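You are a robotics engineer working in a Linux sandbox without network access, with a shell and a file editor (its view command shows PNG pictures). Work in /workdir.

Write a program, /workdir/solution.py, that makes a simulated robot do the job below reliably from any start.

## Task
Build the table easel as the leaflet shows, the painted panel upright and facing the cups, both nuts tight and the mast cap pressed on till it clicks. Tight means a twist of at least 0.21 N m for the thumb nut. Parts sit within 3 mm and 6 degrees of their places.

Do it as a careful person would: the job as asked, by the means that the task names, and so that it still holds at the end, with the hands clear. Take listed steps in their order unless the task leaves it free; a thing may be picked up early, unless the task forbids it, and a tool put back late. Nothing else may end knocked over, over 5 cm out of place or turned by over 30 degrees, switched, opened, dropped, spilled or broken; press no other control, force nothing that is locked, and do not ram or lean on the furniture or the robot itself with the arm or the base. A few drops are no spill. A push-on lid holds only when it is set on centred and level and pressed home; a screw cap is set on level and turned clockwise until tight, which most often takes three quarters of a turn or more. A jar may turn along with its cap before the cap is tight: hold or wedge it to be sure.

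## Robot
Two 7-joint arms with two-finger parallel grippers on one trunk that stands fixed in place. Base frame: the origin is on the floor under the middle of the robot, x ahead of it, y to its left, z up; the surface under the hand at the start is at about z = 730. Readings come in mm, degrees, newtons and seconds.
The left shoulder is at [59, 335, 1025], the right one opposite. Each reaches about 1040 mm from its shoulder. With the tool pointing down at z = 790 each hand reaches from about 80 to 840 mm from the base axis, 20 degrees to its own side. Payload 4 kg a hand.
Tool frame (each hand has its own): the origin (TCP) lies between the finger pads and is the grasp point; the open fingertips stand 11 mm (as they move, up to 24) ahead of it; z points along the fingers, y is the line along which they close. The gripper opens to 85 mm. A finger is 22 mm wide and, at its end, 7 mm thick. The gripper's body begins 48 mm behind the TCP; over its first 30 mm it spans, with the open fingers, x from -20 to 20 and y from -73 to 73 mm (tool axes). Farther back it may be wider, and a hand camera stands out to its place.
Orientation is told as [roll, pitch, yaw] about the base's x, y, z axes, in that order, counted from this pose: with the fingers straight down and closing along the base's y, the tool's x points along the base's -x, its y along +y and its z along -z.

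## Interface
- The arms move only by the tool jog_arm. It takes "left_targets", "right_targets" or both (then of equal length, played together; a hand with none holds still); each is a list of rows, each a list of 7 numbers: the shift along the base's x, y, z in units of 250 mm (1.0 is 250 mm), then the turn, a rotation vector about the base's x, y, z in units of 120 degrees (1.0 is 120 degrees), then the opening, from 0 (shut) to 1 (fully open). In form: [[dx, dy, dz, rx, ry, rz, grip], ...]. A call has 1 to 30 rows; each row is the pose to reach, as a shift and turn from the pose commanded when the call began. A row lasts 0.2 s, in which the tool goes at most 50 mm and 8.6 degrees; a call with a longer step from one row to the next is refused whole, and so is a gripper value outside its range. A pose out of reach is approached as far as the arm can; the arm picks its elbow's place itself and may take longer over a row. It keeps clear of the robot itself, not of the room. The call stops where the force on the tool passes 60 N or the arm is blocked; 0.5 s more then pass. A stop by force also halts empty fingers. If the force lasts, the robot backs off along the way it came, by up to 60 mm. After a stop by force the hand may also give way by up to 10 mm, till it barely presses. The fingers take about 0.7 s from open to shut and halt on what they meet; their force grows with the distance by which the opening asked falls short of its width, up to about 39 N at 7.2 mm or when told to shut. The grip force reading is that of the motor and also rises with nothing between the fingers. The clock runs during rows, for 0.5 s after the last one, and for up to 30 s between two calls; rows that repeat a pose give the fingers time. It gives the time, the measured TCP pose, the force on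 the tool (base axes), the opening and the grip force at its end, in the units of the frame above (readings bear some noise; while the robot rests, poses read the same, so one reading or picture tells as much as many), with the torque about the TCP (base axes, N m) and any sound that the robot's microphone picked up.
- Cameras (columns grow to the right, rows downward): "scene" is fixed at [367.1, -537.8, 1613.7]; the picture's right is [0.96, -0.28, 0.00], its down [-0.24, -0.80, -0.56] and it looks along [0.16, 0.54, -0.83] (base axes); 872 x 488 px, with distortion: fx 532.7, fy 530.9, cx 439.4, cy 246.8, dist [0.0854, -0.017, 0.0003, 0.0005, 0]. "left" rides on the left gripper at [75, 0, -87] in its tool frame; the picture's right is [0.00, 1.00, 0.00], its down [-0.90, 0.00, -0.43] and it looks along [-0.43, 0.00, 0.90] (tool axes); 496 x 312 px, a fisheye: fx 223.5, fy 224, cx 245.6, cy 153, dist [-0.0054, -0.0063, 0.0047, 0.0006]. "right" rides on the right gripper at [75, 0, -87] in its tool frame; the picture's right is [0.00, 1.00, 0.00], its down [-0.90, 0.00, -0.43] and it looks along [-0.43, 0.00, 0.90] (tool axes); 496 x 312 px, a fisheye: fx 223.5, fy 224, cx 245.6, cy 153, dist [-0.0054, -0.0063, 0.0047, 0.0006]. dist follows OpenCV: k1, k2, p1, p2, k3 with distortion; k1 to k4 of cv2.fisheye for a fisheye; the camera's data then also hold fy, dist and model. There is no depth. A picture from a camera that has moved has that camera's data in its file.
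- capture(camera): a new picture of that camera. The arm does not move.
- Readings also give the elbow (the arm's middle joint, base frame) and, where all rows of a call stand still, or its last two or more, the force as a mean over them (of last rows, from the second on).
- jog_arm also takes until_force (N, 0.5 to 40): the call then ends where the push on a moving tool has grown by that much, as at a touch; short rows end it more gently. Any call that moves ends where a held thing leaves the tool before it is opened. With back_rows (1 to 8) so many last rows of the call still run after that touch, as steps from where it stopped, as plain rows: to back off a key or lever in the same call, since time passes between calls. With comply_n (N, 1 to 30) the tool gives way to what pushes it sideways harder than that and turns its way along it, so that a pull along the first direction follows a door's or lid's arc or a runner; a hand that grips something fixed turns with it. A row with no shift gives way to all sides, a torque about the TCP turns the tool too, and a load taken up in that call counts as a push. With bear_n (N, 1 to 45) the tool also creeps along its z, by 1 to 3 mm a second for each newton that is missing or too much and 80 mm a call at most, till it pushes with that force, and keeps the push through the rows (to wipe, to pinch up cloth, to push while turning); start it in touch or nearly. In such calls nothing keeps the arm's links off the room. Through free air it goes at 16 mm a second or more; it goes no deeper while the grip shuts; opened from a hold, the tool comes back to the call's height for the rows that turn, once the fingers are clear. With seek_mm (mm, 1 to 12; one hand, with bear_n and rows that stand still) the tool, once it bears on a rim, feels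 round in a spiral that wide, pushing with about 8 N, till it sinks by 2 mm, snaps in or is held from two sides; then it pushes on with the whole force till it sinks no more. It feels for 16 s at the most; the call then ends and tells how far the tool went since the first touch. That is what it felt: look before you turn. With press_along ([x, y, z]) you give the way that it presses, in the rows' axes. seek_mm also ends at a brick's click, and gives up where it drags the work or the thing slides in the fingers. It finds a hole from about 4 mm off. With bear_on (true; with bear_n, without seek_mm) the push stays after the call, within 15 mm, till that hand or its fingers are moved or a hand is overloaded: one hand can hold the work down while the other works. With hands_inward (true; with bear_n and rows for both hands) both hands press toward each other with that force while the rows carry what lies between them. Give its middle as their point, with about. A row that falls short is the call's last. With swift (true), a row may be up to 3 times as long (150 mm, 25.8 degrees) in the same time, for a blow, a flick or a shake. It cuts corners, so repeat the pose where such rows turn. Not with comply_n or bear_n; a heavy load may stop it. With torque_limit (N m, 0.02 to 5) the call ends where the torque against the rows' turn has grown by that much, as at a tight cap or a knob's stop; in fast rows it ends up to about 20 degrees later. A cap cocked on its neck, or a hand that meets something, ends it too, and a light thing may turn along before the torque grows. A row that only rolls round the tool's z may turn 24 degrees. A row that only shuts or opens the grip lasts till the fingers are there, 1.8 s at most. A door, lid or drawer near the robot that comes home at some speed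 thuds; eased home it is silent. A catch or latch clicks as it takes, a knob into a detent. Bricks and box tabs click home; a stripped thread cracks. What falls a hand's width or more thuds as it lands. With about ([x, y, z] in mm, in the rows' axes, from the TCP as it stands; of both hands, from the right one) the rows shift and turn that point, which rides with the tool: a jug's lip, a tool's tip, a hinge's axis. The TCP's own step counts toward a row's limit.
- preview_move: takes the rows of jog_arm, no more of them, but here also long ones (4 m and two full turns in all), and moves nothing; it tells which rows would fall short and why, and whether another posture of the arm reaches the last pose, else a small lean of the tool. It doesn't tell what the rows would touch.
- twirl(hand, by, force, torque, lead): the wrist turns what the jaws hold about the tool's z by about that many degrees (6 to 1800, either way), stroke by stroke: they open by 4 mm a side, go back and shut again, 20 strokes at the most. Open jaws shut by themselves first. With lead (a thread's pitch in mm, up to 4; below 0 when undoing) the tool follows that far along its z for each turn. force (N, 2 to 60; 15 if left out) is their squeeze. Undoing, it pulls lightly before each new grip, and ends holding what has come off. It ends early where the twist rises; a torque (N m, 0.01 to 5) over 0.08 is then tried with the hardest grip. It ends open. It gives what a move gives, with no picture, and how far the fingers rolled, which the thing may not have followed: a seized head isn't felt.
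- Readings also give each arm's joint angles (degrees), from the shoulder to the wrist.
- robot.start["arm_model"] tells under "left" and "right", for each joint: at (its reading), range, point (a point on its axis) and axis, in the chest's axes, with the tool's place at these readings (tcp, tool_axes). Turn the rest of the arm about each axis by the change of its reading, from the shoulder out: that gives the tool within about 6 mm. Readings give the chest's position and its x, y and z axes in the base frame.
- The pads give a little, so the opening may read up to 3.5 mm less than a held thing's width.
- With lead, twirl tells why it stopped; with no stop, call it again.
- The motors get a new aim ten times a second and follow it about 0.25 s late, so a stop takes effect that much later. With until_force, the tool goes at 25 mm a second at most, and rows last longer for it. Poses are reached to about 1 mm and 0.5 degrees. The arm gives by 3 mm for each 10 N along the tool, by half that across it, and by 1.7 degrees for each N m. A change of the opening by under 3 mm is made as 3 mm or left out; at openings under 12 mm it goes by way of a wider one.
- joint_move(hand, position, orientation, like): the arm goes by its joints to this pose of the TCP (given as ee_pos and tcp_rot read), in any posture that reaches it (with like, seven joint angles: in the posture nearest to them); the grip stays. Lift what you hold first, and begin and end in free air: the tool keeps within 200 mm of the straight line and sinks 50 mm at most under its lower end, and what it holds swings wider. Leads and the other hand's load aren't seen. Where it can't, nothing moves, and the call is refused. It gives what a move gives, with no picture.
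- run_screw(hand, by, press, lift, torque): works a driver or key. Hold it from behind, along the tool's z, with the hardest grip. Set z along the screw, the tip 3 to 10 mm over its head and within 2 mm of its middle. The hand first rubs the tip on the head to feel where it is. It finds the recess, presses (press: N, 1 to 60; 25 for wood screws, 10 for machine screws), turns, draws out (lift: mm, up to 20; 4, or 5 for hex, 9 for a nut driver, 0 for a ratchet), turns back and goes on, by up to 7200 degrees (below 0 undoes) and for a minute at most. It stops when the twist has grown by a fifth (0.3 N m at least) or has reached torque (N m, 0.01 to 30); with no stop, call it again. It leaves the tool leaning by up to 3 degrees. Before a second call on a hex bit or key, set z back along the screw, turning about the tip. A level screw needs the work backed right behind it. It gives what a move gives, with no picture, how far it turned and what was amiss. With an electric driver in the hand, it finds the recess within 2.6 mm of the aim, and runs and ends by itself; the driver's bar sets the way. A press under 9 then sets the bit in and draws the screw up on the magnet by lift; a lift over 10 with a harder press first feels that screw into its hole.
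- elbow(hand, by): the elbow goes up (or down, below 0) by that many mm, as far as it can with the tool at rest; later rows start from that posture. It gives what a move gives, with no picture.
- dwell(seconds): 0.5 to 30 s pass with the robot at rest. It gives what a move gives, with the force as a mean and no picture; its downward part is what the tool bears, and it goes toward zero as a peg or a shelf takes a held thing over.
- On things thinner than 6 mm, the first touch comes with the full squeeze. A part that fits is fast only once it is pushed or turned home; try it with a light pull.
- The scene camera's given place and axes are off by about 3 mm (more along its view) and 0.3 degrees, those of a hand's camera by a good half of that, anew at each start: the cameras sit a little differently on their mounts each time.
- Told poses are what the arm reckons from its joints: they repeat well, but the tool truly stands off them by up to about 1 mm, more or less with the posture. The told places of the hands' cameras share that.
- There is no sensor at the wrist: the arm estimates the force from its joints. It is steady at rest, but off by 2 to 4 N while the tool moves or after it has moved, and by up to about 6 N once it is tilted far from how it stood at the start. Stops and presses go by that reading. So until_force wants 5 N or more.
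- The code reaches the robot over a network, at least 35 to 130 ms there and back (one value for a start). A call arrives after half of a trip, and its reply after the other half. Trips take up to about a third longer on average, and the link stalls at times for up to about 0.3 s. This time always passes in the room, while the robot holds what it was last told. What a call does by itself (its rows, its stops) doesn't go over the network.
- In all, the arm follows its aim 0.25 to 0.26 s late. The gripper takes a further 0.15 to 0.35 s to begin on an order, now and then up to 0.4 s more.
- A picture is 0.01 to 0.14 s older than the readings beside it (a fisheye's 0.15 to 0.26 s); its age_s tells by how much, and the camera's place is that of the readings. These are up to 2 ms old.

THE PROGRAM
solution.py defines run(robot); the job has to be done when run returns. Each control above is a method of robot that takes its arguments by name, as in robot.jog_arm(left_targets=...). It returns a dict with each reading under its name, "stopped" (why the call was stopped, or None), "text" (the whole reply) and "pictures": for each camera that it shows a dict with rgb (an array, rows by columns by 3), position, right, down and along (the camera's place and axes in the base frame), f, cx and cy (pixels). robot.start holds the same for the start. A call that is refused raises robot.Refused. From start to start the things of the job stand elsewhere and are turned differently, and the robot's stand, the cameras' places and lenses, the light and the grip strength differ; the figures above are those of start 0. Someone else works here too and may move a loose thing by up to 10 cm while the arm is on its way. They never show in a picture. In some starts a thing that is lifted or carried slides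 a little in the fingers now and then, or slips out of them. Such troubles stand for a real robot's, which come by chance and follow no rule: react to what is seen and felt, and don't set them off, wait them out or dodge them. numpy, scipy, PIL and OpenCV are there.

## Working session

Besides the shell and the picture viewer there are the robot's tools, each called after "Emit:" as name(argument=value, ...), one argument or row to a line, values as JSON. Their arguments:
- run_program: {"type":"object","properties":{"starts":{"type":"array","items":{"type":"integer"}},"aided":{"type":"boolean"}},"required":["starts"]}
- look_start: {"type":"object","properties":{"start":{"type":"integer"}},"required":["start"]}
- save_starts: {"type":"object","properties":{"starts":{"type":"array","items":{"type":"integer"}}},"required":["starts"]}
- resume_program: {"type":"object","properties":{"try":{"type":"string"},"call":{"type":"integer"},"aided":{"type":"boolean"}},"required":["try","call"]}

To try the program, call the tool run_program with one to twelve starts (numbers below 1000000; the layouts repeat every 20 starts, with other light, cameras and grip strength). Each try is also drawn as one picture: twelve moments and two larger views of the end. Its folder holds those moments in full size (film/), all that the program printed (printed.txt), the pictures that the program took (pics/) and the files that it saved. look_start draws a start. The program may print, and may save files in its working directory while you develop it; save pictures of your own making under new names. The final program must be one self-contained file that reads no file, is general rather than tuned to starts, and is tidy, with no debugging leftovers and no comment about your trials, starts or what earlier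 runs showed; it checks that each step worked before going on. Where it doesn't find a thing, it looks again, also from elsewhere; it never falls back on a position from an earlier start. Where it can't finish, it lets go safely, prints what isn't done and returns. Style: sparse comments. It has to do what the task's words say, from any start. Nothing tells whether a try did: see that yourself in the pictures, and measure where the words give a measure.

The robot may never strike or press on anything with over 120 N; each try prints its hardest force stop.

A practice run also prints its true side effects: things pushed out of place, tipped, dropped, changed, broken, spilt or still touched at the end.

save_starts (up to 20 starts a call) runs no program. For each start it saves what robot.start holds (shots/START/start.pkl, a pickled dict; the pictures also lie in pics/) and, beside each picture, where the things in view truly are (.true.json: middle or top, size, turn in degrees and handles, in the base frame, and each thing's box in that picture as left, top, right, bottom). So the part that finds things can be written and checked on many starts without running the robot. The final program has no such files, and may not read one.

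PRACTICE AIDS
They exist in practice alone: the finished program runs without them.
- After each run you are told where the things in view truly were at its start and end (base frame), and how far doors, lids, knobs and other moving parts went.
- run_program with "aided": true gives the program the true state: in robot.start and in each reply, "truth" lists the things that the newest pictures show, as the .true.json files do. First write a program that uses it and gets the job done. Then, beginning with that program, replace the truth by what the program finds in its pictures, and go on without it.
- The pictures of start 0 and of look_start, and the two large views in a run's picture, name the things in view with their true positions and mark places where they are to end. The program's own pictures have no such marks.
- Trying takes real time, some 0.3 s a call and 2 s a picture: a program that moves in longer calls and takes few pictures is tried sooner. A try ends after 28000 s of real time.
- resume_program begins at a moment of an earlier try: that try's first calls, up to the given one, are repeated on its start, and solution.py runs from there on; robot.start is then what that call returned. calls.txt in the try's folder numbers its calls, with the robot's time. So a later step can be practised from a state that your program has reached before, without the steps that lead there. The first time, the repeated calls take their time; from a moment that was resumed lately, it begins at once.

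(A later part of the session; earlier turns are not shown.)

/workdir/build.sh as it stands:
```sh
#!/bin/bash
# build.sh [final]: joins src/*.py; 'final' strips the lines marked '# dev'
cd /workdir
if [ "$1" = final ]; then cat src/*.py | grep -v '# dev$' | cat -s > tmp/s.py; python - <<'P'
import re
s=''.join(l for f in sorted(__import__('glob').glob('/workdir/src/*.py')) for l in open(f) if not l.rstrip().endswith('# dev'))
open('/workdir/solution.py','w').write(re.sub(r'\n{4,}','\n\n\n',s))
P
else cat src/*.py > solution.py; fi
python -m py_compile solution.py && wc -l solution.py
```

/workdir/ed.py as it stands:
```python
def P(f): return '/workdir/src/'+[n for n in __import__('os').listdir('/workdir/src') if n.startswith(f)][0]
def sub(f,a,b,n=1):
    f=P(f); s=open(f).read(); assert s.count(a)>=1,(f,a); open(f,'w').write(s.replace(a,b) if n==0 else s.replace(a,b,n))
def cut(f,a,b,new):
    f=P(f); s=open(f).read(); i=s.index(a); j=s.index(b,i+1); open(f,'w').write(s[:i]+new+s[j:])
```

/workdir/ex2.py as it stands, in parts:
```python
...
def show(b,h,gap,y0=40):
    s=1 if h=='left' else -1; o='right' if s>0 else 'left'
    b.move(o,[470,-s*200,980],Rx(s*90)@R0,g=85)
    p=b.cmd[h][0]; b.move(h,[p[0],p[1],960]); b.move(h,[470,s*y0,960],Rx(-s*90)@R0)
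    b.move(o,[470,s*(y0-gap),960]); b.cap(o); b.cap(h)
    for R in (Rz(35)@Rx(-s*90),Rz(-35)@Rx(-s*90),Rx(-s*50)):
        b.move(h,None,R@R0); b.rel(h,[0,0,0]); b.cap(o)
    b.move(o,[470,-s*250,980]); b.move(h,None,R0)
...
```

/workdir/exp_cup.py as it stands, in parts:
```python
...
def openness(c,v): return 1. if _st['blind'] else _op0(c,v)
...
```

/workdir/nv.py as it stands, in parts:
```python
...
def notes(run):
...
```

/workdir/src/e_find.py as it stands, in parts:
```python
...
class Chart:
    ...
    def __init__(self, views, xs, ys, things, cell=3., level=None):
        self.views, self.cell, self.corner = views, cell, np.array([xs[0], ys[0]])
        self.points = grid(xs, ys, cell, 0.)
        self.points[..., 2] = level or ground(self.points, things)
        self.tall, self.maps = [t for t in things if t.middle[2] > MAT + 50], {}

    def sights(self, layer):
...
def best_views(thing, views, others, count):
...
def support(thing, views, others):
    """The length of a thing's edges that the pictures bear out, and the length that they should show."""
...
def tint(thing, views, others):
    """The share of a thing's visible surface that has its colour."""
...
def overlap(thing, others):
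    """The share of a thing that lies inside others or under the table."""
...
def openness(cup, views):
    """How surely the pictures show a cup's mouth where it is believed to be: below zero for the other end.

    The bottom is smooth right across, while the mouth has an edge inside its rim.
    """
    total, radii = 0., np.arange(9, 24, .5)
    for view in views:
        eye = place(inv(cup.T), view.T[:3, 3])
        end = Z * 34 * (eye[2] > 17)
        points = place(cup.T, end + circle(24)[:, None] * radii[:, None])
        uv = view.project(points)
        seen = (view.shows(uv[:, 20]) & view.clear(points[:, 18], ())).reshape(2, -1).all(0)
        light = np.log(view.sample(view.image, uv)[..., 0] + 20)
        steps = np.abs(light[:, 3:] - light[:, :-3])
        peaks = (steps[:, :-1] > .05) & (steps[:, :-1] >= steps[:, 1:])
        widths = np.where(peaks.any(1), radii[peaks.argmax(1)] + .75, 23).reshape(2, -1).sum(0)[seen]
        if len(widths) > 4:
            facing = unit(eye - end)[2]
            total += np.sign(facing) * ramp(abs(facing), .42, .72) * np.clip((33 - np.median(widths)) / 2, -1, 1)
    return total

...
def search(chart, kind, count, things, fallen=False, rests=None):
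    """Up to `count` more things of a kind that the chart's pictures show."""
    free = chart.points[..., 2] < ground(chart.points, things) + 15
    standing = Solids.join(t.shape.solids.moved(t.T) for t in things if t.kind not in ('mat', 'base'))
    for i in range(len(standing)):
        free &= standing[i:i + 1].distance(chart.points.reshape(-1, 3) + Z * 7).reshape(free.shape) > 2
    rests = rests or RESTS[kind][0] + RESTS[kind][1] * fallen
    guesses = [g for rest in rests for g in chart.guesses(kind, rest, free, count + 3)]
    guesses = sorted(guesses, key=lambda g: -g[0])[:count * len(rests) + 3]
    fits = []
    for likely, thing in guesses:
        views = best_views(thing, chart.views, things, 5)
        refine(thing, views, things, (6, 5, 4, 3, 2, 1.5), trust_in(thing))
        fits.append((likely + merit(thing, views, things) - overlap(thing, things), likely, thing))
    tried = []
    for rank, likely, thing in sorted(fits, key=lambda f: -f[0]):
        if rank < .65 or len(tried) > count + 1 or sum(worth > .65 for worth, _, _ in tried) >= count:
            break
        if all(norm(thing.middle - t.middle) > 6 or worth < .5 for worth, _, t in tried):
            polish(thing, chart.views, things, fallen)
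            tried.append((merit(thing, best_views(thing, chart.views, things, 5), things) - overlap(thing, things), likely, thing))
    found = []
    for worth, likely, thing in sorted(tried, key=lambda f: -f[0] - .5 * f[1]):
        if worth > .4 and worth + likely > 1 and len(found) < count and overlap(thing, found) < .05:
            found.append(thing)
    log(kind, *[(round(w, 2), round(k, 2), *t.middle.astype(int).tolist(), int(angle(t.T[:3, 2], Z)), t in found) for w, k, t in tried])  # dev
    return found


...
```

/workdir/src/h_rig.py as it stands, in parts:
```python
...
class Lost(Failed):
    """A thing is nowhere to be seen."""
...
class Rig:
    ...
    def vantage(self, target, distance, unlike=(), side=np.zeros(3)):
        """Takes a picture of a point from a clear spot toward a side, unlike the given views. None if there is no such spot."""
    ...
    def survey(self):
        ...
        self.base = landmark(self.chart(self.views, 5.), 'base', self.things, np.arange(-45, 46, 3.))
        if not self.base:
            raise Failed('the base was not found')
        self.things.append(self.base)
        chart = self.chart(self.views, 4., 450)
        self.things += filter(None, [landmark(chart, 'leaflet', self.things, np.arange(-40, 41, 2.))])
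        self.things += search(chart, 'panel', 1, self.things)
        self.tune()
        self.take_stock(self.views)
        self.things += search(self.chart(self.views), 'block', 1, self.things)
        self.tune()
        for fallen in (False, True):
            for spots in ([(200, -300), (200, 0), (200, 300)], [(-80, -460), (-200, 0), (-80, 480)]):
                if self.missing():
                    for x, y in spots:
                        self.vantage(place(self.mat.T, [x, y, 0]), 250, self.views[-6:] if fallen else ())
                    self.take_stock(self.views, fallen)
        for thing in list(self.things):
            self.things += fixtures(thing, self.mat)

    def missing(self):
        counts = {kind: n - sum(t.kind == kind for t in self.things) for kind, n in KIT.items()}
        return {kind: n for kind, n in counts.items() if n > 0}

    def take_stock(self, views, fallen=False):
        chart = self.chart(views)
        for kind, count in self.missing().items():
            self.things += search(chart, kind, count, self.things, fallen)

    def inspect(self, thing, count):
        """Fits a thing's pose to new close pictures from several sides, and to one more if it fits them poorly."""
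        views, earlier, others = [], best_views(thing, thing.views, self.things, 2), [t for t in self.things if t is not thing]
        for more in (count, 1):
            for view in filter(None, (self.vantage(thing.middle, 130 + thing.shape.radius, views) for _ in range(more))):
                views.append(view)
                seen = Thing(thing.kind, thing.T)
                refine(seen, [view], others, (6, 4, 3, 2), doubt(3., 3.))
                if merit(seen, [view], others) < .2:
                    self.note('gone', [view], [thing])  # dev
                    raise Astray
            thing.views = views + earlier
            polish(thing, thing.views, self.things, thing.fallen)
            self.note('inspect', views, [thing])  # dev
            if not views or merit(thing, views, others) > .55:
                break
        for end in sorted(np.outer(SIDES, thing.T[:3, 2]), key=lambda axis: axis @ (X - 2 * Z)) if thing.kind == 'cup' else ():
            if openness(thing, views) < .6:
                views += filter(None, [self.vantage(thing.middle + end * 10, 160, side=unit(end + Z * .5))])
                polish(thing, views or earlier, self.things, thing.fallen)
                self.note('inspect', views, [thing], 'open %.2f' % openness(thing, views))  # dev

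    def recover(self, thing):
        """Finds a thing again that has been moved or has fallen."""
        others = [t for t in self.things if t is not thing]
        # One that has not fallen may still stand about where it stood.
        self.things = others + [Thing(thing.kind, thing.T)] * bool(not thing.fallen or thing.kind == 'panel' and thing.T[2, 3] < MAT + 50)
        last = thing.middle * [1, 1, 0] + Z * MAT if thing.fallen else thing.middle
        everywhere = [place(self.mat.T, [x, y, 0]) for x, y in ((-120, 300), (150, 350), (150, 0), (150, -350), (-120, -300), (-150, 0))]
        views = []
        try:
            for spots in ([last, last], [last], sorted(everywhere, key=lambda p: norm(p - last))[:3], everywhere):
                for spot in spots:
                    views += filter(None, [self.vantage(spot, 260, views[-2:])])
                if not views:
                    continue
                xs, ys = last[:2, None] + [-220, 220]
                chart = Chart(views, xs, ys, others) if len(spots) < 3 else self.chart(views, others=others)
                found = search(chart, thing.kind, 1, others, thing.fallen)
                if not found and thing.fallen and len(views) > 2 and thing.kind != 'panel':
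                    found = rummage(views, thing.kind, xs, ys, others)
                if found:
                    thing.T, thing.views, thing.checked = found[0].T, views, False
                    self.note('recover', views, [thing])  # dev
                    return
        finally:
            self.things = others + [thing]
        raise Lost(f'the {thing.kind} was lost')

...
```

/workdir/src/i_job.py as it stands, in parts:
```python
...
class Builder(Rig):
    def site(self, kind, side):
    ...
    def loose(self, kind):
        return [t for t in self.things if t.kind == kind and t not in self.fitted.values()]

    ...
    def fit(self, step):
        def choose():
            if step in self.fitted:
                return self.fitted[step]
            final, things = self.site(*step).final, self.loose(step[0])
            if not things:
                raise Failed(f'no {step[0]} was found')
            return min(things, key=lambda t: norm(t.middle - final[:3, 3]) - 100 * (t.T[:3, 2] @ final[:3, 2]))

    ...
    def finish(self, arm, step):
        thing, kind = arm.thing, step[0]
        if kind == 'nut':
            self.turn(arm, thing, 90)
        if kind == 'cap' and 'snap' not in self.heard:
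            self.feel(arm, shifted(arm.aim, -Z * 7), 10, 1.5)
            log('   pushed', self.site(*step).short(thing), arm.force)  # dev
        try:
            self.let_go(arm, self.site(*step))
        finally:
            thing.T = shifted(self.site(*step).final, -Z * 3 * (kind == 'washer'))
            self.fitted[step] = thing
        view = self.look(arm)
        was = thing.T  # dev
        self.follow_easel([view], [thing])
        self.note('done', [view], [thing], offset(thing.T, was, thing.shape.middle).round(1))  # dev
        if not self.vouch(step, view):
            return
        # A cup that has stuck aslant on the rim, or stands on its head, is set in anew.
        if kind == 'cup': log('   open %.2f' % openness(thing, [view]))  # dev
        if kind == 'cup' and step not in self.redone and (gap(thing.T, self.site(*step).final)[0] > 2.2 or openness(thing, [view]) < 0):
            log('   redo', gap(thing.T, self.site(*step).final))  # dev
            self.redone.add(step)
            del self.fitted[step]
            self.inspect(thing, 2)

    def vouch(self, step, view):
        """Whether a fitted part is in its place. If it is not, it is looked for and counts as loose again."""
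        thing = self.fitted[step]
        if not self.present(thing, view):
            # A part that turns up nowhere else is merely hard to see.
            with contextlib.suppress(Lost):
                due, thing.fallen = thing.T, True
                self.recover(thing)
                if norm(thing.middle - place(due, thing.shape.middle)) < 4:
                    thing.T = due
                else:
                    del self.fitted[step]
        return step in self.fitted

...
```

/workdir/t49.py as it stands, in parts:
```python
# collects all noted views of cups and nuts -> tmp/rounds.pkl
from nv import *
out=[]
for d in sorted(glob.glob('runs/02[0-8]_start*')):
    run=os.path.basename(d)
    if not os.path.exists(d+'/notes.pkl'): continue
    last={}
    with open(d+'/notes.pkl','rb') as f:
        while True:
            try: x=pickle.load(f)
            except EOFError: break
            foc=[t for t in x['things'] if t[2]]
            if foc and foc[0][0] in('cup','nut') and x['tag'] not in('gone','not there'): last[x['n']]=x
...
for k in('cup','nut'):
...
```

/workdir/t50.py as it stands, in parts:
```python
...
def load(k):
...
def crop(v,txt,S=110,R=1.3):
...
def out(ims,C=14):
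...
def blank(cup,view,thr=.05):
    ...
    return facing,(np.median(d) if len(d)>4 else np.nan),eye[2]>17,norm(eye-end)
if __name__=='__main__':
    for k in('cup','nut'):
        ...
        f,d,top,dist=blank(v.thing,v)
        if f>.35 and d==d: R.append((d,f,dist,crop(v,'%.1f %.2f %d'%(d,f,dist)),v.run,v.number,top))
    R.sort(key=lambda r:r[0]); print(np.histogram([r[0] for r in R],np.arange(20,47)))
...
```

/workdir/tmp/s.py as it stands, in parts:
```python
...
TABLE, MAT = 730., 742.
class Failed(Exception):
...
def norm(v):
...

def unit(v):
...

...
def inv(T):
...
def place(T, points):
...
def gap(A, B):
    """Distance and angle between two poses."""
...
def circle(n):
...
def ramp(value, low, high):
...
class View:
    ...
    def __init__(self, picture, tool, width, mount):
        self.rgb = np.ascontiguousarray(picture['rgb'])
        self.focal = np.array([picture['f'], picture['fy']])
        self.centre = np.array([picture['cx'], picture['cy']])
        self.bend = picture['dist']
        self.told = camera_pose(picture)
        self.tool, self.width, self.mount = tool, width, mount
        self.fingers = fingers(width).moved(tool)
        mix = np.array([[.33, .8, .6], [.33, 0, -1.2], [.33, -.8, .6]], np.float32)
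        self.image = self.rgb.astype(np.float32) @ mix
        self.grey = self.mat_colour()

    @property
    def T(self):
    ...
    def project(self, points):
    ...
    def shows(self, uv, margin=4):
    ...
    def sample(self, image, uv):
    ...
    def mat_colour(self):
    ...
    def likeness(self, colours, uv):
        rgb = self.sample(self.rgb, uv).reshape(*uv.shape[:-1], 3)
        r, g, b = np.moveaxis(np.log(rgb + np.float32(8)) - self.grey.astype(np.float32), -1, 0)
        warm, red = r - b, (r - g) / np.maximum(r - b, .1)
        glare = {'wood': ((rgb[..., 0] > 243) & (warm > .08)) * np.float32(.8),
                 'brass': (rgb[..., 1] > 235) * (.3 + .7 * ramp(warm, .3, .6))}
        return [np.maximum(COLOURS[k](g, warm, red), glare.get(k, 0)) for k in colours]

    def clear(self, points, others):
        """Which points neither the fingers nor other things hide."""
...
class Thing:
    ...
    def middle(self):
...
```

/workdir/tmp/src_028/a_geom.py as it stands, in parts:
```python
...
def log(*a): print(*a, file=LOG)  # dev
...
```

View /workdir/tmp/a.png

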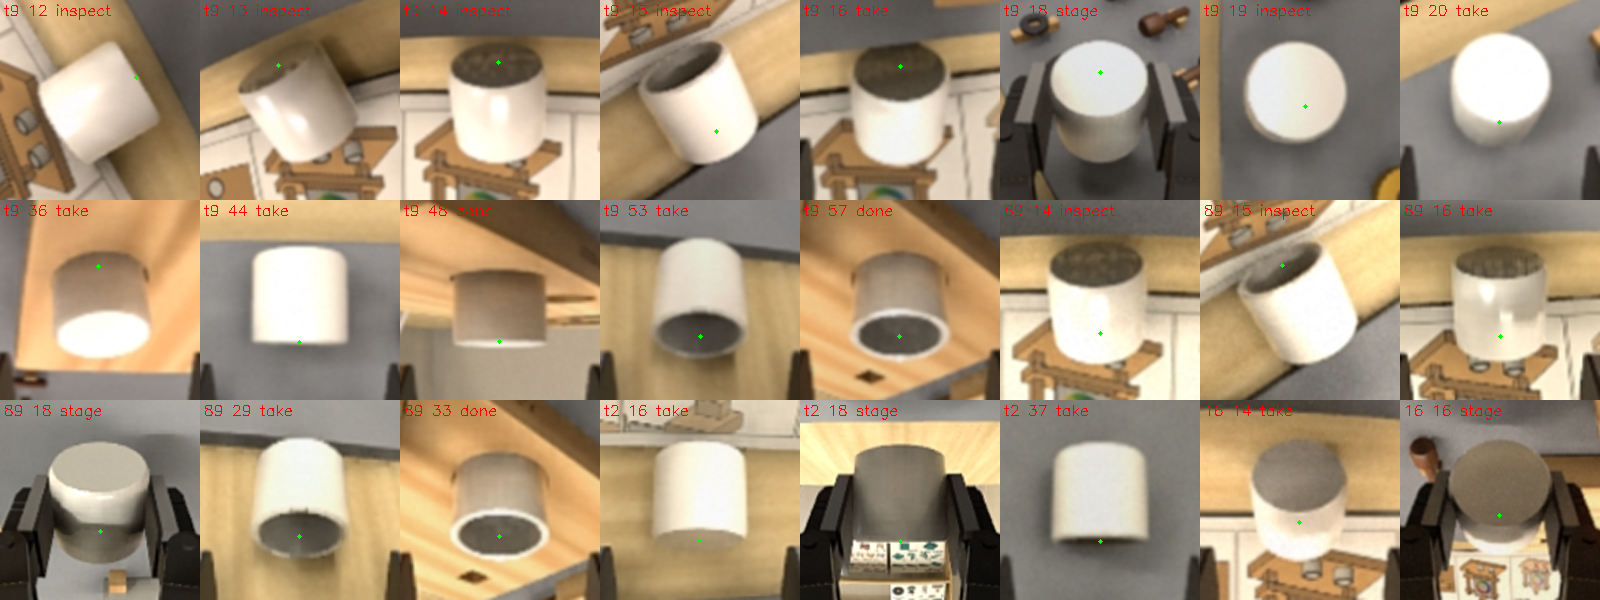

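```bash
cd /workdir && sed -n 25,45p runs/029_start82/log.txt | grep -v travel | cut -c1-200; grep -h "^nut\|^cup\|^cap\|^washer\|^peg\|^clamp\|^mast\|^rail" runs/02[4-8]_*/log.txt | python -c "
import sys,re,collections
D=collections.defaultdict(list)
for l in sys.stdin:
    for m in re.findall(r'\(([^)]*True)\)',l): D[l.split()[0]].append(float(m.split(',')[0]))
for k,v in D.items(): print(k,len(v),sorted(v)[:8])"
```

```text
nut (0.38, 0.65, 384, -209, 749, 0, False) (0.37, 0.59, 384, -209, 749, 1, False)
nut (0.38, 0.65, 384, -209, 749, 0, False) (0.37, 0.59, 384, -209, 749, 1, False) (0.37, 0.58, 384, -209, 749, 0, False)
nut (0.69, 0.66, 384, -209, 748, 2, True)
160 survey #[0, 1, 2, 3, 4, 5, 6, 7, 8, 9, 10, 11, 12, 13, 14, 15, 16, 17, 18, 19, 20, 21, 22, 23]
186 inspect #[24, 25] cup m0.60 e[0.4 0.6 0. ] t90/90
   miss [-0.12  1.33  0.51  0.11 -0.18  0.14]
rail 67 [0.65, 0.66, 0.68, 0.69, 0.69, 0.7, 0.71, 0.71]
mast 67 [0.57, 0.62, 0.65, 0.66, 0.66, 0.66, 0.67, 0.67]
clamp 62 [0.54, 0.64, 0.66, 0.67, 0.67, 0.67, 0.68, 0.68]
peg 191 [0.47, 0.56, 0.57, 0.57, 0.59, 0.59, 0.6, 0.6]
cap 68 [0.52, 0.59, 0.59, 0.61, 0.63, 0.64, 0.64, 0.65]
nut 134 [0.41, 0.5, 0.57, 0.61, 0.61, 0.62, 0.62, 0.63]
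washer 149 [0.43, 0.46, 0.49, 0.49, 0.49, 0.51, 0.53, 0.53]
cup 129 [0.46, 0.49, 0.5, 0.51, 0.51, 0.51, 0.52, 0.52]
```

```bash
cd /workdir && sed -i 's/02\[0-8\]/02[0-9]/' t49.py && python t49.py && cat > t53.py <<'E'
from t50 import *
radii=np.arange(7,24,.5); D=[]
for v in load('cup'):
    cup=v.thing; eye=place(inv(cup.T),v.T[:3,3]); end=Z*34*(eye[2]>17); f=abs(unit(eye-end)[2])
    if f<.4: continue
    pts=place(cup.T,end+circle(96)[:,None]*radii[:,None]); uv=v.project(pts)
    seen=(v.shows(uv[::4,24])&v.clear(pts[::4,22],())).reshape(2,-1).all(0)
    if seen.sum()>4: D.append(dict(run=v.run,n=v.number,f=f,L=v.sample(v.image,uv)[...,0],seen=seen,im=crop(v,'',90),old=blank(cup,v)[1],tilt=v.tilt,up=cup.T[2,2],top=eye[2]>17,dist=norm(eye-end)))
pickle.dump(D,open('tmp/ends.pkl','wb')); print(len(D))
E
python t53.py; cat > t54.py <<'E'
from t50 import *
D=pickle.load(open('tmp/ends.pkl','rb')); radii=np.arange(7,24,.5)
def width(d,off=60,lo=.04,k=2.5,r0=4):
    light=np.log(d['L'].reshape(24,4,-1).mean(1)+off)
    steps=np.abs(light[:,3:]-light[:,:-3]); thr=max(lo,k*np.quantile(steps[:,:8],.75))
    steps=steps[:,r0:]
    peaks=(steps[:,:-1]>thr)&(steps[:,:-1]>=steps[:,1:])
    return np.median(np.where(peaks.any(1),radii[r0:][peaks.argmax(1)]+.75,23).reshape(2,-1).sum(0)[d['seen']])
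if __name__=='__main__':
    for d in D: d['w']=width(d,r0=10)
    print(np.histogram([d['w'] for d in D],np.arange(24,47))[0])
    S=sorted([d for d in D if (d['w']>33)!=(d['old']>33) or 32<d['w']<34.6],key=lambda d:d['w']); ims=[]
    for d in S:
        im=d['im'].copy(); cv2.putText(im,'%.1f %.2f'%(d['w'],d['f']),(2,11),0,.4,(0,0,255),1); ims.append(im)
    print(len(ims)); out(ims[-90:],18)
E
python t54.py
```

```text
cup 700
nut 655
[94, 105, 177, 179, 180]
597
[  0   0   0   0   0   2  32 367  62   8  12  57  29  15   8   3   0   1   0   0   0   1]
40
```

View /workdir/tmp/a.png

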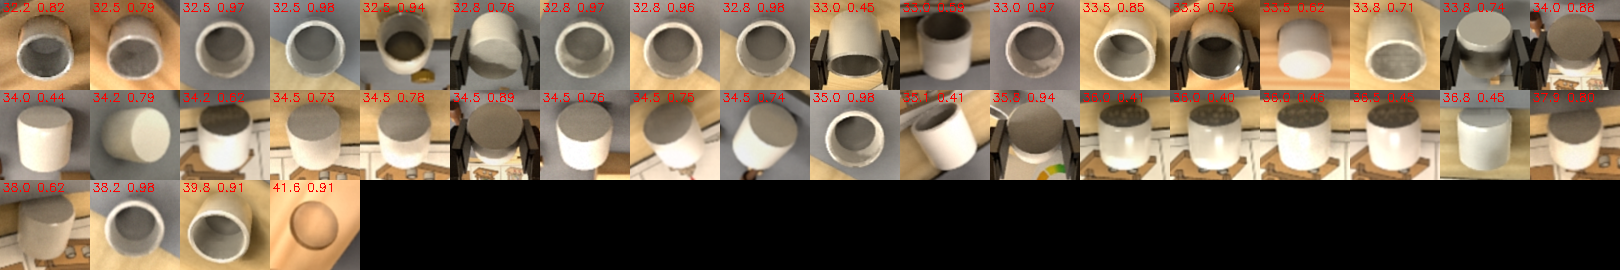

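```bash
cd /workdir && cat > t55.py <<'E'
from t54 import *
for d in D: d['w']=width(d,r0=10); d['closed']=d['w']>33
S=sorted([d for d in D if (d['w']>33)!=(d['old']>33) or 32<d['w']<34.6],key=lambda d:d['w'])
for d,c in zip(S,'000001000000001011'+'111111111001111111'+'1001'): d['closed']=c=='1'
D=[d for d in D if d is not S[-1]]
def w2(d,off,lo,k,q,r0,rise,qq):
    light=np.log(d['L'].reshape(24,4,-1).mean(1)+off)
    steps=light[:,3:]-light[:,:-3]; thr=max(lo,k*np.quantile(np.abs(steps[:,:8]),q))
    steps=(np.maximum(steps,-steps*rise))[:,r0:]
    peaks=(steps[:,:-1]>thr)&(steps[:,:-1]>=steps[:,1:])
    return np.quantile(np.where(peaks.any(1),radii[r0:][peaks.argmax(1)]+.75,20).reshape(2,-1).sum(0)[d['seen']],qq)
y=np.array([1 if d['closed'] else -1 for d in D]); wt=ramp(np.array([d['f'] for d in D]),.42,.72)*np.where(y>0,2,1); R=[]
for p in itertools.product((60,150),(.015,.025,.04),(0,3),(.4,),(4,8,10),(0,.5,1),(.3,.5)):
    w=np.array([w2(d,*p) for d in D])
    R.append(min((round(float(wt@(1-np.clip(y*(w-c)/1.5,-1,1))**2),1),c,p,int(((y*(w-c)<=0)&(wt>.2)).sum())) for c in (32,32.5,33,33.5,34)))
for r in sorted(R)[:14]: print(r)
_,c,p,_=sorted(R)[0]; ims=[]
for d,s in zip(D,y):
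    if s*(w2(d,*p)-c)<1 and d['f']>.47:
        im=d['im'].copy(); cv2.putText(im,'%.1f %.2f %d'%(w2(d,*p),d['f'],s),(2,11),0,.36,(0,0,255),1); ims.append(im)
out(ims,18)
E
python t55.py
```

```text
(9.9, 33.5, (150, 0.04, 0, 0.4, 4, 0, 0.5), 4)
(9.9, 34, (150, 0.04, 0, 0.4, 10, 0, 0.5), 3)
(9.9, 34, (150, 0.04, 3, 0.4, 10, 0, 0.5), 3)
(11.1, 33.5, (150, 0.04, 0, 0.4, 4, 0.5, 0.5), 4)
(11.1, 33.5, (150, 0.04, 3, 0.4, 4, 0.5, 0.5), 4)
(11.2, 33.5, (150, 0.04, 0, 0.4, 10, 0.5, 0.5), 4)
(11.2, 33.5, (150, 0.04, 3, 0.4, 10, 0.5, 0.5), 4)
(11.3, 33.5, (150, 0.04, 0, 0.4, 4, 0, 0.3), 3)
(11.3, 33.5, (150, 0.04, 0, 0.4, 8, 0.5, 0.5), 4)
(11.3, 33.5, (150, 0.04, 3, 0.4, 4, 0, 0.3), 3)
(11.3, 33.5, (150, 0.04, 3, 0.4, 8, 0.5, 0.5), 4)
(11.9, 33.5, (150, 0.04, 0, 0.4, 10, 1, 0.5), 6)
(12.0, 33.5, (150, 0.04, 3, 0.4, 10, 1, 0.5), 6)
(12.6, 34, (150, 0.04, 3, 0.4, 4, 0, 0.5), 3)
```

View /workdir/tmp/a.png

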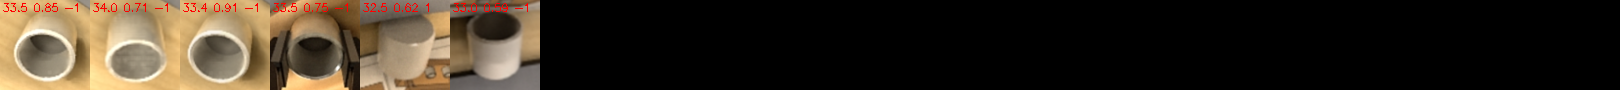

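```bash
cd /workdir && python - <<'E'
from ed import *
cut('e',"    The bottom is smooth right across","    total, radii",'''    Going outward, the mouth gets lighter at the inside of its rim, the bottom only at its very edge.
    """
''')
cut('e',"        points = place(cup.T, end + circle(24)","    return total",'''        points = place(cup.T, end + circle(96)[:, None] * radii[:, None])
        uv = view.project(points)
        seen = (view.shows(uv[::4, 20]) & view.clear(points[::4, 18], ())).reshape(2, -1).all(0)
        light = np.log(view.sample(view.image, uv)[..., 0].reshape(24, 4, -1).mean(1) + 150)
        steps = light[:, 3:] - light[:, :-3]
        peaks = (steps[:, :-1] > .04) & (steps[:, :-1] >= steps[:, 1:])
        widths = np.where(peaks.any(1), radii[peaks.argmax(1)] + .75, 20).reshape(2, -1).sum(0)[seen]
        if len(widths) > 4:
            facing = unit(eye - end)[2]
            total += np.sign(facing) * ramp(abs(facing), .42, .72) * np.clip((33.7 - np.median(widths)) / 1.5, -1, 1)
''')
cut('i',"        if not self.vouch(step, view):\n            return\n","    def vouch",'''        if self.vouch(step, view) and kind == 'cup':
            self.check_cup(step, [view])

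    def check_cup(self, step, views):
        """A cup that stands on its head, or has stuck aslant on the rim, counts as loose again."""
        cup = self.fitted[step]
        if openness(cup, views) < .9:
            views += filter(None, [self.vantage(cup.middle, 170, side=unit(Z - X * .5))])
        log('   open %.2f' % openness(cup, views))  # dev
        if openness(cup, views) < 0 or step not in self.redone and gap(cup.T, self.site(*step).final)[0] > 2.2:
            log('   redo', gap(cup.T, self.site(*step).final))  # dev
            self.redone.add(step)
            del self.fitted[step]
            self.inspect(cup, 2)

''')
E
./build.sh; python - <<'E'
import os; os.chdir('/workdir')
from t50 import *
V=[v for v in notes('029_start82') if v.tag=='survey']; T=V[0].things; nut=min((t for t in T if t.kind=='nut'),key=lambda t:t.middle[0])
ims=[]
for v in best_views(nut,V,T,10):
    v.thing=nut; s=support(nut,[v],T); ims.append(crop(v,'%d s%.2f t%.2f'%(v.number,s[0]/s[1],tint(nut,[v],T)),150,2)); print(v.number,int(norm(v.T[:3,3]-nut.middle)),v.sample(v.rgb,v.project(place(nut.T,[[9,0,14]])))[0],np.exp(v.grey)-8)
out(ims,10)
E
```

```text
2727 solution.py
1 256 [[228 224 157]] [133. 128. 126.]
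3 279 [[228 224 223]] [130. 125. 123.]
5 375 [[226 221 218]] [122. 117. 115.]
21 289 [[166 122  44]] [131. 125. 122.]
```

View /workdir/tmp/a.png

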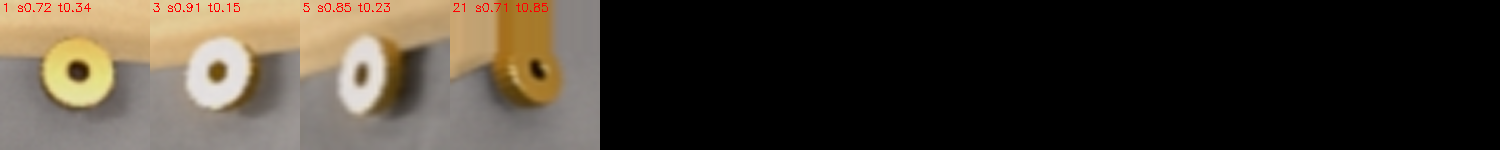

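```bash
cd /workdir && python - <<'E'
import glob,cv2,numpy as np
out=[]
for d in sorted(glob.glob('runs/02[5-9]_*')):
    for h in('left','right'):
        fs=sorted(glob.glob(d+'/pics/0[01]*%s.png'%h))[:8]
        if fs: m=[int(np.quantile(cv2.imread(f)[...,1],.999)) for f in fs]; out.append((max(m),min(m)))
print(sorted(out)[:30],len(out))
E
```

```text
[(234, 209), (234, 209), (241, 224), (242, 199), (242, 222), (243, 216), (252, 219), (254, 212), (254, 221), (254, 231), (255, 202), (255, 203), (255, 216), (255, 219), (255, 219), (255, 220), (255, 222), (255, 226), (255, 226), (255, 228), (255, 228), (255, 228), (255, 228), (255, 230), (255, 230), (255, 231), (255, 231), (255, 232), (255, 232), (255, 232)] 84
```

```bash
cd /workdir && python - <<'E'
from ed import *
sub('d',"        self.grey = self.mat_colour()\n","        self.grey, self.white = self.mat_colour(), max(np.quantile(self.rgb[..., 1], .9995), 230)\n")
sub('d',"(rgb[..., 1] > 235)","(rgb[..., 1] > self.white - 20)")
sub('e',"        self.tall, self.maps = [t for t in things if t.middle[2] > MAT + 50], {}\n","        self.tall, self.maps, self.hints = [t for t in things if t.middle[2] > MAT + 50], {}, []\n")
sub('e','''    """Up to `count` more things of a kind that the chart's pictures show."""''','''    """Up to `count` more things of a kind that the chart's pictures show. Doubtful ones are left as hints on the chart."""''')
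sub('e',"""        if worth > .4 and worth + likely > 1 and len(found) < count and overlap(thing, found) < .05:
            found.append(thing)
""","""        if len(found) < count and overlap(thing, found) < .05:
            if worth > .4 and worth + likely > 1:
                found.append(thing)
            elif worth + likely > .75 and all(norm(thing.middle - hint) > 30 for hint in chart.hints):
                chart.hints.append(thing.middle)
""")
sub('h',"""        self.take_stock(self.views)
""","""        self.take_stock()
""")
sub('h',"self.take_stock(self.views, fallen)","self.take_stock(fallen)")
cut('h',"    def take_stock","    def inspect",'''    def take_stock(self, fallen=False):
        for again in (True, False):
            chart = self.chart(self.views)
            for kind, count in self.missing().items():
                self.things += search(chart, kind, count, self.things, fallen)
            if not (again and [hint for hint in chart.hints[:3] if self.vantage(hint, 230)]):
                break

''')
sub('h',"""                for spot in spots:
                    views += filter(None, [self.vantage(spot, 260, views[-2:])])
""","""                for spot in hints + spots:
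                    views += filter(None, [self.vantage(spot, 260, views[-2:])])
""")
sub('h',"""        views = []
        try:""","""        views, hints = [], []
        try:""")
sub('h',"""                found = search(chart, thing.kind, 1, others, thing.fallen)
""","""                found, hints = search(chart, thing.kind, 1, others, thing.fallen), chart.hints[:1]
""")
E
./build.sh; grep -n "take_stock" *.py | grep -v solution; cat t10.py | head -40
```

```text
2733 solution.py
from dev import *
import dev
NAMES={'upright':'upright','washer':'washer','cup':'cup','peg':'peg','ledge':'ledge','rail':'rail','short mast':'mast','painted':'panel','clamp':'clamp','nut':'nut','cap':'cap'}
for n in map(int,sys.argv[1:]):
    t0=time.time(); V=survey(n); O=origin(V[0]); dev.LOG=open('tmp/log%d.txt'%n,'w')
    c=Chart(V[:2],(200,900),(-600,700),[],5.)
    mat=landmark(c,'mat',[],np.arange(-8,9,2.)); mat.T[2,3]=MAT; things=[mat]
    calibrate(things,V,[doubt((10,10,.1),(.01,.01,3))],(6,4,3,2,1.5))
    for v in V: v.mount.patch=place(mat.T,grid((-160,160),(-425,425),14,0.).reshape(-1,3)); v.grey=v.mat_colour()
    x,y=mat.middle[:2]; area=(x-260,x+330),(y-540,y+560)
    things+=[landmark(Chart(V,*area,things,5.),'base',things,np.arange(-20,21,3.))]
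    calibrate(things,V,[doubt((10,10,.1),(.01,.01,3)),doubt((10,10,.2),(.01,.01,3))],(3,2,1.5))
    c=Chart(V,*area,things,4.); t1=time.time()
    things+=[landmark(c,'leaflet',things,np.arange(-40,41,2.))]
    things+=search(c,'panel',1,things)
    calibrate(things,V,[FLAT if t.kind in('mat','base','block','leaflet') else doubt(3.,8.) for t in things],(3,2,1.5))
    c=Chart(V,*area,things)
    for k,m in list(KIT.items())[1:]: things+=search(c,k,m,things)
    things+=search(c,'block',1,things)
    calibrate(things,V,[FLAT if t.kind in('mat','base','block','leaflet') else doubt(3.,.5) for t in things],(3,2,2,1.5))
    T={}
    for v in V:
        for t in v.truth: T[([b for a,b in NAMES.items() if a in t['name']][0],tuple(t['centre']))]=t
    bad=[]
    for (k,p),t in T.items():
        m=min([q for q in things if q.kind==k] or [mat],key=lambda q:norm(q.middle-p)); e=norm(m.middle-p); tilt=angle(m.T[:3,2],Z)
        yaw=np.degrees(np.arctan2(m.T[1,0],m.T[0,0]))
        if e>2 or abs(tilt-t['tilt'])>4: bad.append('%s %.1f tilt %d/%d'%(k,e,tilt,t['tilt']))
        elif k in('ledge','clamp','panel') and abs((yaw-t['yaw']-90+180)%360-180)>8: bad.append('%s yaw %d/%d'%(k,yaw,t['yaw']))
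    g=lambda k:[(*(q.T[:3,3]-O).round().astype(int).tolist(),int(angle(q.T[:3,2],Z))) for q in things if q.kind==k]
    print(n,'%.0f %.0f s'%(t1-t0,time.time()-t1),g('base'),'L',g('leaflet'),'cap',[q[3] for q in g('cap')],'blk',g('block'),bad,flush=True)
    pickle.dump(([(t.kind,t.T) for t in things],[v.mount.error for v in V[:2]]),open('tmp/things%d.pkl'%n,'wb'))
```

```bash
cd /workdir && python - <<'E'
from ed import *
sub('i',"""            final, things = self.site(*step).final, self.loose(step[0])
            if not things:
                raise Failed(f'no {step[0]} was found')
            return min(things, key""","""            if not self.loose(step[0]):
                missing = Thing(step[0], self.mat.T)
                missing.fallen = True
                self.recover(missing)
            final = self.site(*step).final
            return min(self.loose(step[0]), key""")
sub('h',"raise Lost(f'the {thing.kind} was lost')","raise Lost(f'the {thing.kind} was not found')")
E
./build.sh; cat lg.sh; bash lg.sh 028_start88 "('nut', 1" 190 | grep -v "turn " | head -48; bash lg.sh 028_start87 "('panel" 190 | head -50
```

```text
2735 solution.py
#!/bin/bash
# lg.sh RUN [from-pattern]: compact log
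awk -v p="${2:-==}" 'index($0,p){on=1} on' runs/$1/log.txt | grep -v 'every row is in reach' | cut -c1-${3:-230}
== ('nut', 1) t=530.4 cpu=83 mem=173
   unwound right [  0.  19.  37.  77. -11.  88. 155.] [-43.  20. -29.  75.   9.  88. 136.] 3.6s (0.14142135623726126, 0.17315466812055572)
541 inspect #[71] nut m0.73
plan ('nut', 1) right w26.7 [0.  0.  8.5] c13.2 (z[ 0.1  0.  -1. ] x[-1.  -0.2 -0.1] s397) (z[ 0.1  0.1 -1. ] x[-0.9 -0.5 -0.1] s667) [41. 41.]
545 take #[72] nut m0.74 [-0.5  0.3 -0.1 -0.9 -0.7  0. ]
   grip 28.1 26.7 [-0.65 -0.02  0.21  0.16  0.16 -0.13] [-0.65  0.08  0.11]
   shown base 548 1115
   moved upright -12 18 90 1 [-2.   0.4 -0.  -0.2 -1.2  0.6]
556 sight #[74] nut m0.64 upright m0.43 hold [ 0.5 -0.1  0.3  0.   0.4  0. ] site [-3.6  2.1 -0.1  0.   0.   0. ]
558 sight #[75] nut m0.63 upright m0.55 hold [ 0.1  0.1  0.1 -0.   0.   0. ] site [ 0.4  0.7 -0.   0.   0.   0. ]
   caught -0.1 [-0.6 -1.2  5.6]
   home False left 4.9 off [0.8 0.5 0. ] [-0.3 -1.1  7.6] [0.22 0.02 0.01]
   caught -0.2 [-0.1  0.3  4.3]
   home False left 5.0 off [1.  1.4 0. ] [-0.4 -0.2  7.3] [ 0.   -0.07 -0.13]
569 sight #[76] nut m0.67 upright m0.59 hold [-0.3 -0.1 -0.1 -0.1 -0.4  0. ] site [ 3.2 -0.7  0.1  0.   0.   0. ]
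   caught 0.2 [-0.1 -0.3  3.6]
   home False left 4.8 off [ 0.   1.3 -0. ] [0.5 0.  6.4] [ 0.01  0.12 -0.15]
   caught 0.4 [-1.3  0.3  4.4]
   home False left 4.6 off [0.6 0.  0. ] [-1.8  0.4  7.1] [ 0.03 -0.24 -0.24]
   caught 0.3 [0.1 0.3 3.5]
   home False left 4.6 off [-0.6  0.7 -0. ] [0.4 0.2 7. ] [ 0.15 -0.03 -0.04]
   slip? 0.81 0.55 [ 0.3  0.3  0.  -1.9  2.9 -0. ]
586 sight #[77] nut m0.66 upright m0.64 hold [-0.1  0.  -0.1  0.1  0.1 -0. ] site [ 1.2 -0.7  0.   0.   0.   0. ]
   caught 0.3 [-0.8 -0.8  4.4]
   home False left 4.8 off [0.1 2.3 0. ] [-0.8 -0.9  6.6] [ 0.2  -0.04 -0.05]
   caught 0.2 [-0.5 -1.3  5.8]
   home False left 4.8 off [ 0.5 -1.  -0. ] [-0.7 -0.8  8.3] [ 0.22  0.03 -0.14]
   caught 0.3 [-1.4  0.7  4.8]
   home False left 4.5 off [ 1.3  1.7 -0. ] [-1.4  0.6  7.6] [-0.06 -0.03 -0.14]
   slip? 0.72 0.54 [ 0.6  0.4 -0.3 -2.5  3.8  0. ]
602 sight #[78] nut m0.63 upright m0.71 hold [-0.  -0.  -0.1  0.1  0.4 -0. ] site [ 0.1 -0.1 -0.   0.   0.   0. ]
   home False left 0.2 off [-1.1 -0.1  0. ] [-1.2  0.7  0.7] [ 0.03 -0.15 -0.13]
614 done #[79] nut m0.79 [-0.8 -0.6  0.  -0.   0.   0.1]
   wrench left 0 300
   STOP stopped in row 9 (left hand): the torque grew by the amount asked; the commanded pose is now the measured one []
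   STOP stopped in row 4 (left hand): the torque grew by the amount asked; the commanded pose is now the measured one []
   STOP stopped in row 2 (left hand): the torque grew by the amount asked; the commanded pose is now the measured one []
   twirl ['fingers rolled: 1.0', 'strokes: 2', 'stopped: the twist at the wrist rose to the torque asked for']
762 tight #[80] nut m0.46 2078.5714285714303
== ('mast', 0) t=762.3 cpu=89 mem=175
   unwound left [-65.  39. -84.  74.  39.  99. 110.] [-43.  20. -28.  75.   9.  88. 136.] 3.2s (0.4999999999999886, 0.2000000000034569)
plan ('mast', 0) left w22 [ 0.  0. 32.] c8.7 (z[-0.4  0.  -0.9] x[-0.9 -0.   0.4] s492) (z[ 0.9  0.  -0.4] x[-0.4 -0.  -0.9] s394) [36 36]
773 not there #[81] mast m0.00
mast (0.7, 0.74, 395, 314, 748, 90, True)
777 recover #[82, 83] mast m0.75
plan ('mast', 0) left w22 [ 0.  0. 32.] c8.7 (z[-0.4  0.  -0.9] x[-0.9  0.   0.4] s475) (z[ 0.9  0.  -0.4] x[-0.4 -0.  -0.9] s394) [36 36]
780 take #[84] mast m0.79 [-0.4 -0.  -0.   0.  -0.  -0. ]
   grip 22.0 22 [ 0.28  0.5   0.63 -0.1   0.11  0.07] [0.18 0.5  0.43]
== ('panel', 0) t=896.3 cpu=110 mem=179
plan ('panel', 0) right w4 [  0. -36. 138.] c14.6 (z[ 0.   0.5 -0.9] x[ 0.  -0.9 -0.5] s638) (z[-0.   0.5 -0.9] x[ 0.  -0.9 -0.5] s663) [18 18]
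   moved panel 17 224 447 1 [-1.5 -0.8 -0.1  0.1 -1.6 -0.2]
908 take #[98] panel m0.85 [-1.5 -0.8 -0.1  0.1 -1.6 -0.2]
   grip 4.0 4 [-0.21  0.22 -0.03  0.09 -0.11 -0.01] [-0.11  0.22 -0.13]
930 watch #[100] panel m0.76 ledge m0.77 [ 0.7 -1.4 -2.6 -2.5 -0.3 -0.3]
   slip? 0.59 0.55 [ 0.4  6.7  0.4  8.3 -0.2 -0.2]
940 sight #[101] panel m0.82 ledge m0.70 hold [ 0.  -0.6 -0.1  0.2  0.1 -0.1] site [ 0.1 -0.6 -0.2 -0.  -0.  -0.1]
942 sight #[102] panel m0.66 ledge m0.78 hold [ 2.3  1.4 -0.  -0.5  0.6  0.2] site [ 0.5 -0.3 -0.1  0.1 -0.  -0.1]
   miss [ 0.41  0.14  1.19  0.19 -0.31 -0.11]
   caught -3.6 [ 0.4 -1.7  1.5]
   miss [ 0.13 -1.4  -0.49  0.69 -0.31 -0.01]
962 watch #[103] panel m0.77 ledge m0.81 [ 1.   0.1 -1.9 -1.6 -0.3 -0.4]
   slip? 0.60 0.54 [ 0.9  5.9 -0.5  7.8 -0.6 -0.2]
972 sight #[104] panel m0.81 ledge m0.73 hold [-0.1 -1.3 -0.   0.5 -0.  -0.1] site [ 0.5 -0.5  0.   0.   0.  -0. ]
   miss [ 0.98 -0.9  -0.59  0.47 -0.36 -0.27]
   slip? 0.73 0.57 [-0.   1.7 -2.   4.2 -0.1  0.1]
974 sight #[105] panel m0.72 ledge m0.79 hold [ 0.2  0.1 -0.   0.   0.  -0. ] site [-0.  -0.3 -0.  -0.1  0.  -0.1]
   miss [ 0.79 -0.61  0.21  0.82 -0.47 -0.17]
   caught -3.1 [-0.3 -4.2  9.4]
996 watch #[106] panel m0.79 ledge m0.79 [ 0.6 -0.1 -2.5 -1.6 -0.3 -0.2]
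   slip? 0.68 0.59 [ 0.2  6.1  0.   7.5 -0.1 -0.2]
1005 sight #[107] panel m0.83 ledge m0.70 hold [-0.7 -0.1  0.1  0.1 -0.2 -0.1] site [ 1.3 -0.4  0.2 -0.   0.  -0.1]
   slip? 0.67 0.57 [-0.1  8.1  1.8  9.3  0.3 -0.2]
1007 sight #[108] panel m0.74 ledge m0.78 hold [ 0.5  0.8 -0.  -0.3  0.1  0.1] site [-0.  -0.2 -0.  -0.   0.  -0.1]
   home False left 4.0 off [ 0.5  0.9 -0. ] [-1.1 -3.1  7.1] [ 0.45  0.15 -0.15]
   home False left 3.9 off [ 0.7  0.9 -0. ] [-1.2 -3.3  7.1] [ 0.58  0.1  -0.13]
1030 watch #[109] panel m0.75 ledge m0.78 [ 0.8  0.1 -1.4 -1.2 -0.3 -0.4]
   slip? 0.68 0.61 [ 0.6  6.3  0.   7.6 -0.4 -0.2]
1040 sight #[110] panel m0.84 ledge m0.71 hold [-0.4 -0.9  0.   0.3 -0.1 -0.1] site [-0.   0.3 -0.1  0.   0.  -0. ]
   slip? 0.68 0.43 [-0.3  9.2  4.5  8.7  0.5 -0.1]
1042 sight #[111] panel m0.67 ledge m0.73 hold [ 0.3  1.2 -0.1 -0.5  0.1  0.1] site [-0.1 -0.4 -0.1 -0.1 -0.  -0.1]
   home False left 3.7 off [0.2 0.  0. ] [-2.1 -3.6  5.7] [ 0.29  0.15 -0.14]
   home False left 3.6 off [ 0.2  0.4 -0. ] [-2.  -3.5  5.2] [ 0.55  0.07 -0.11]
1065 watch #[112] panel m0.78 ledge m0.79 [ 0.8 -0.5 -2.2 -1.3 -0.4 -0.4]
   slip? 0.64 0.55 [ 0.8  9.6  2.8 10.3 -0.5 -0.3]
1074 sight #[113] panel m0.84 ledge m0.72 hold [-0.5 -1.1  0.1  0.4 -0.2 -0.1] site [0.8 0.5 0.1 0.  0.  0.1]
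   slip? 0.66 0.44 [-0.6  7.1  1.8  8.9  0.7 -0.1]
1076 sight #[114] panel m0.64 ledge m0.80 hold [ 0.3  1.5 -0.  -0.5  0.1  0.2] site [-0.1 -0.3 -0.1 -0.  -0.  -0.1]
   home False left 3.5 off [-0.7  1.4 -0. ] [-0.8 -2.7  5.4] [ 0.37  0.12 -0.14]
   home False left 3.4 off [-0.4  1.4 -0. ] [-1.  -2.4  5.2] [ 0.42  0.12 -0.11]
   moved panel 6 220 364 2 [-3.9 -0.2  0.   0.1 -3.6  0.2]
1089 done #[115] panel m0.83 [-3.2  0.1  0.   0.1 -3.7  0.2]
== ('clamp', 0) t=1089.3 cpu=127 mem=189
1110 inspect #[116, 117] clamp m0.82
plan ('clamp', 0) left w40 [-12.   0.   6.] c7.6 (z[-0.1 -0.2 -1. ] x[-0.6  0.8 -0.1] s658) (z[ 0.3 -0.  -1. ] x[-1.   0.  -0.3] s610) [54 54]
1115 take #[118] clamp m0.90 [ 0.4 -0.   0.   0.   0.3  0. ]
   grip 40.0 40 [ 0.56 -0.31  0.1  -0.16  0.11  0.05] [ 0.56 -0.31  0.1 ]
1132 sight #[120] clamp m0.82 mast m0.72 hold [-0.  -0.1  0.  -0.1  0.2  0.1] site [-0.8 -0.4 -0.1  0.1  0.7  0.7]
1135 sight #[121] clamp m0.83 mast m0.68 hold [-0.  -0.  -0.   0.1 -0.2 -0. ] site [-0.4 -0.6  0.   0.4 -0.4 -0.1]
```

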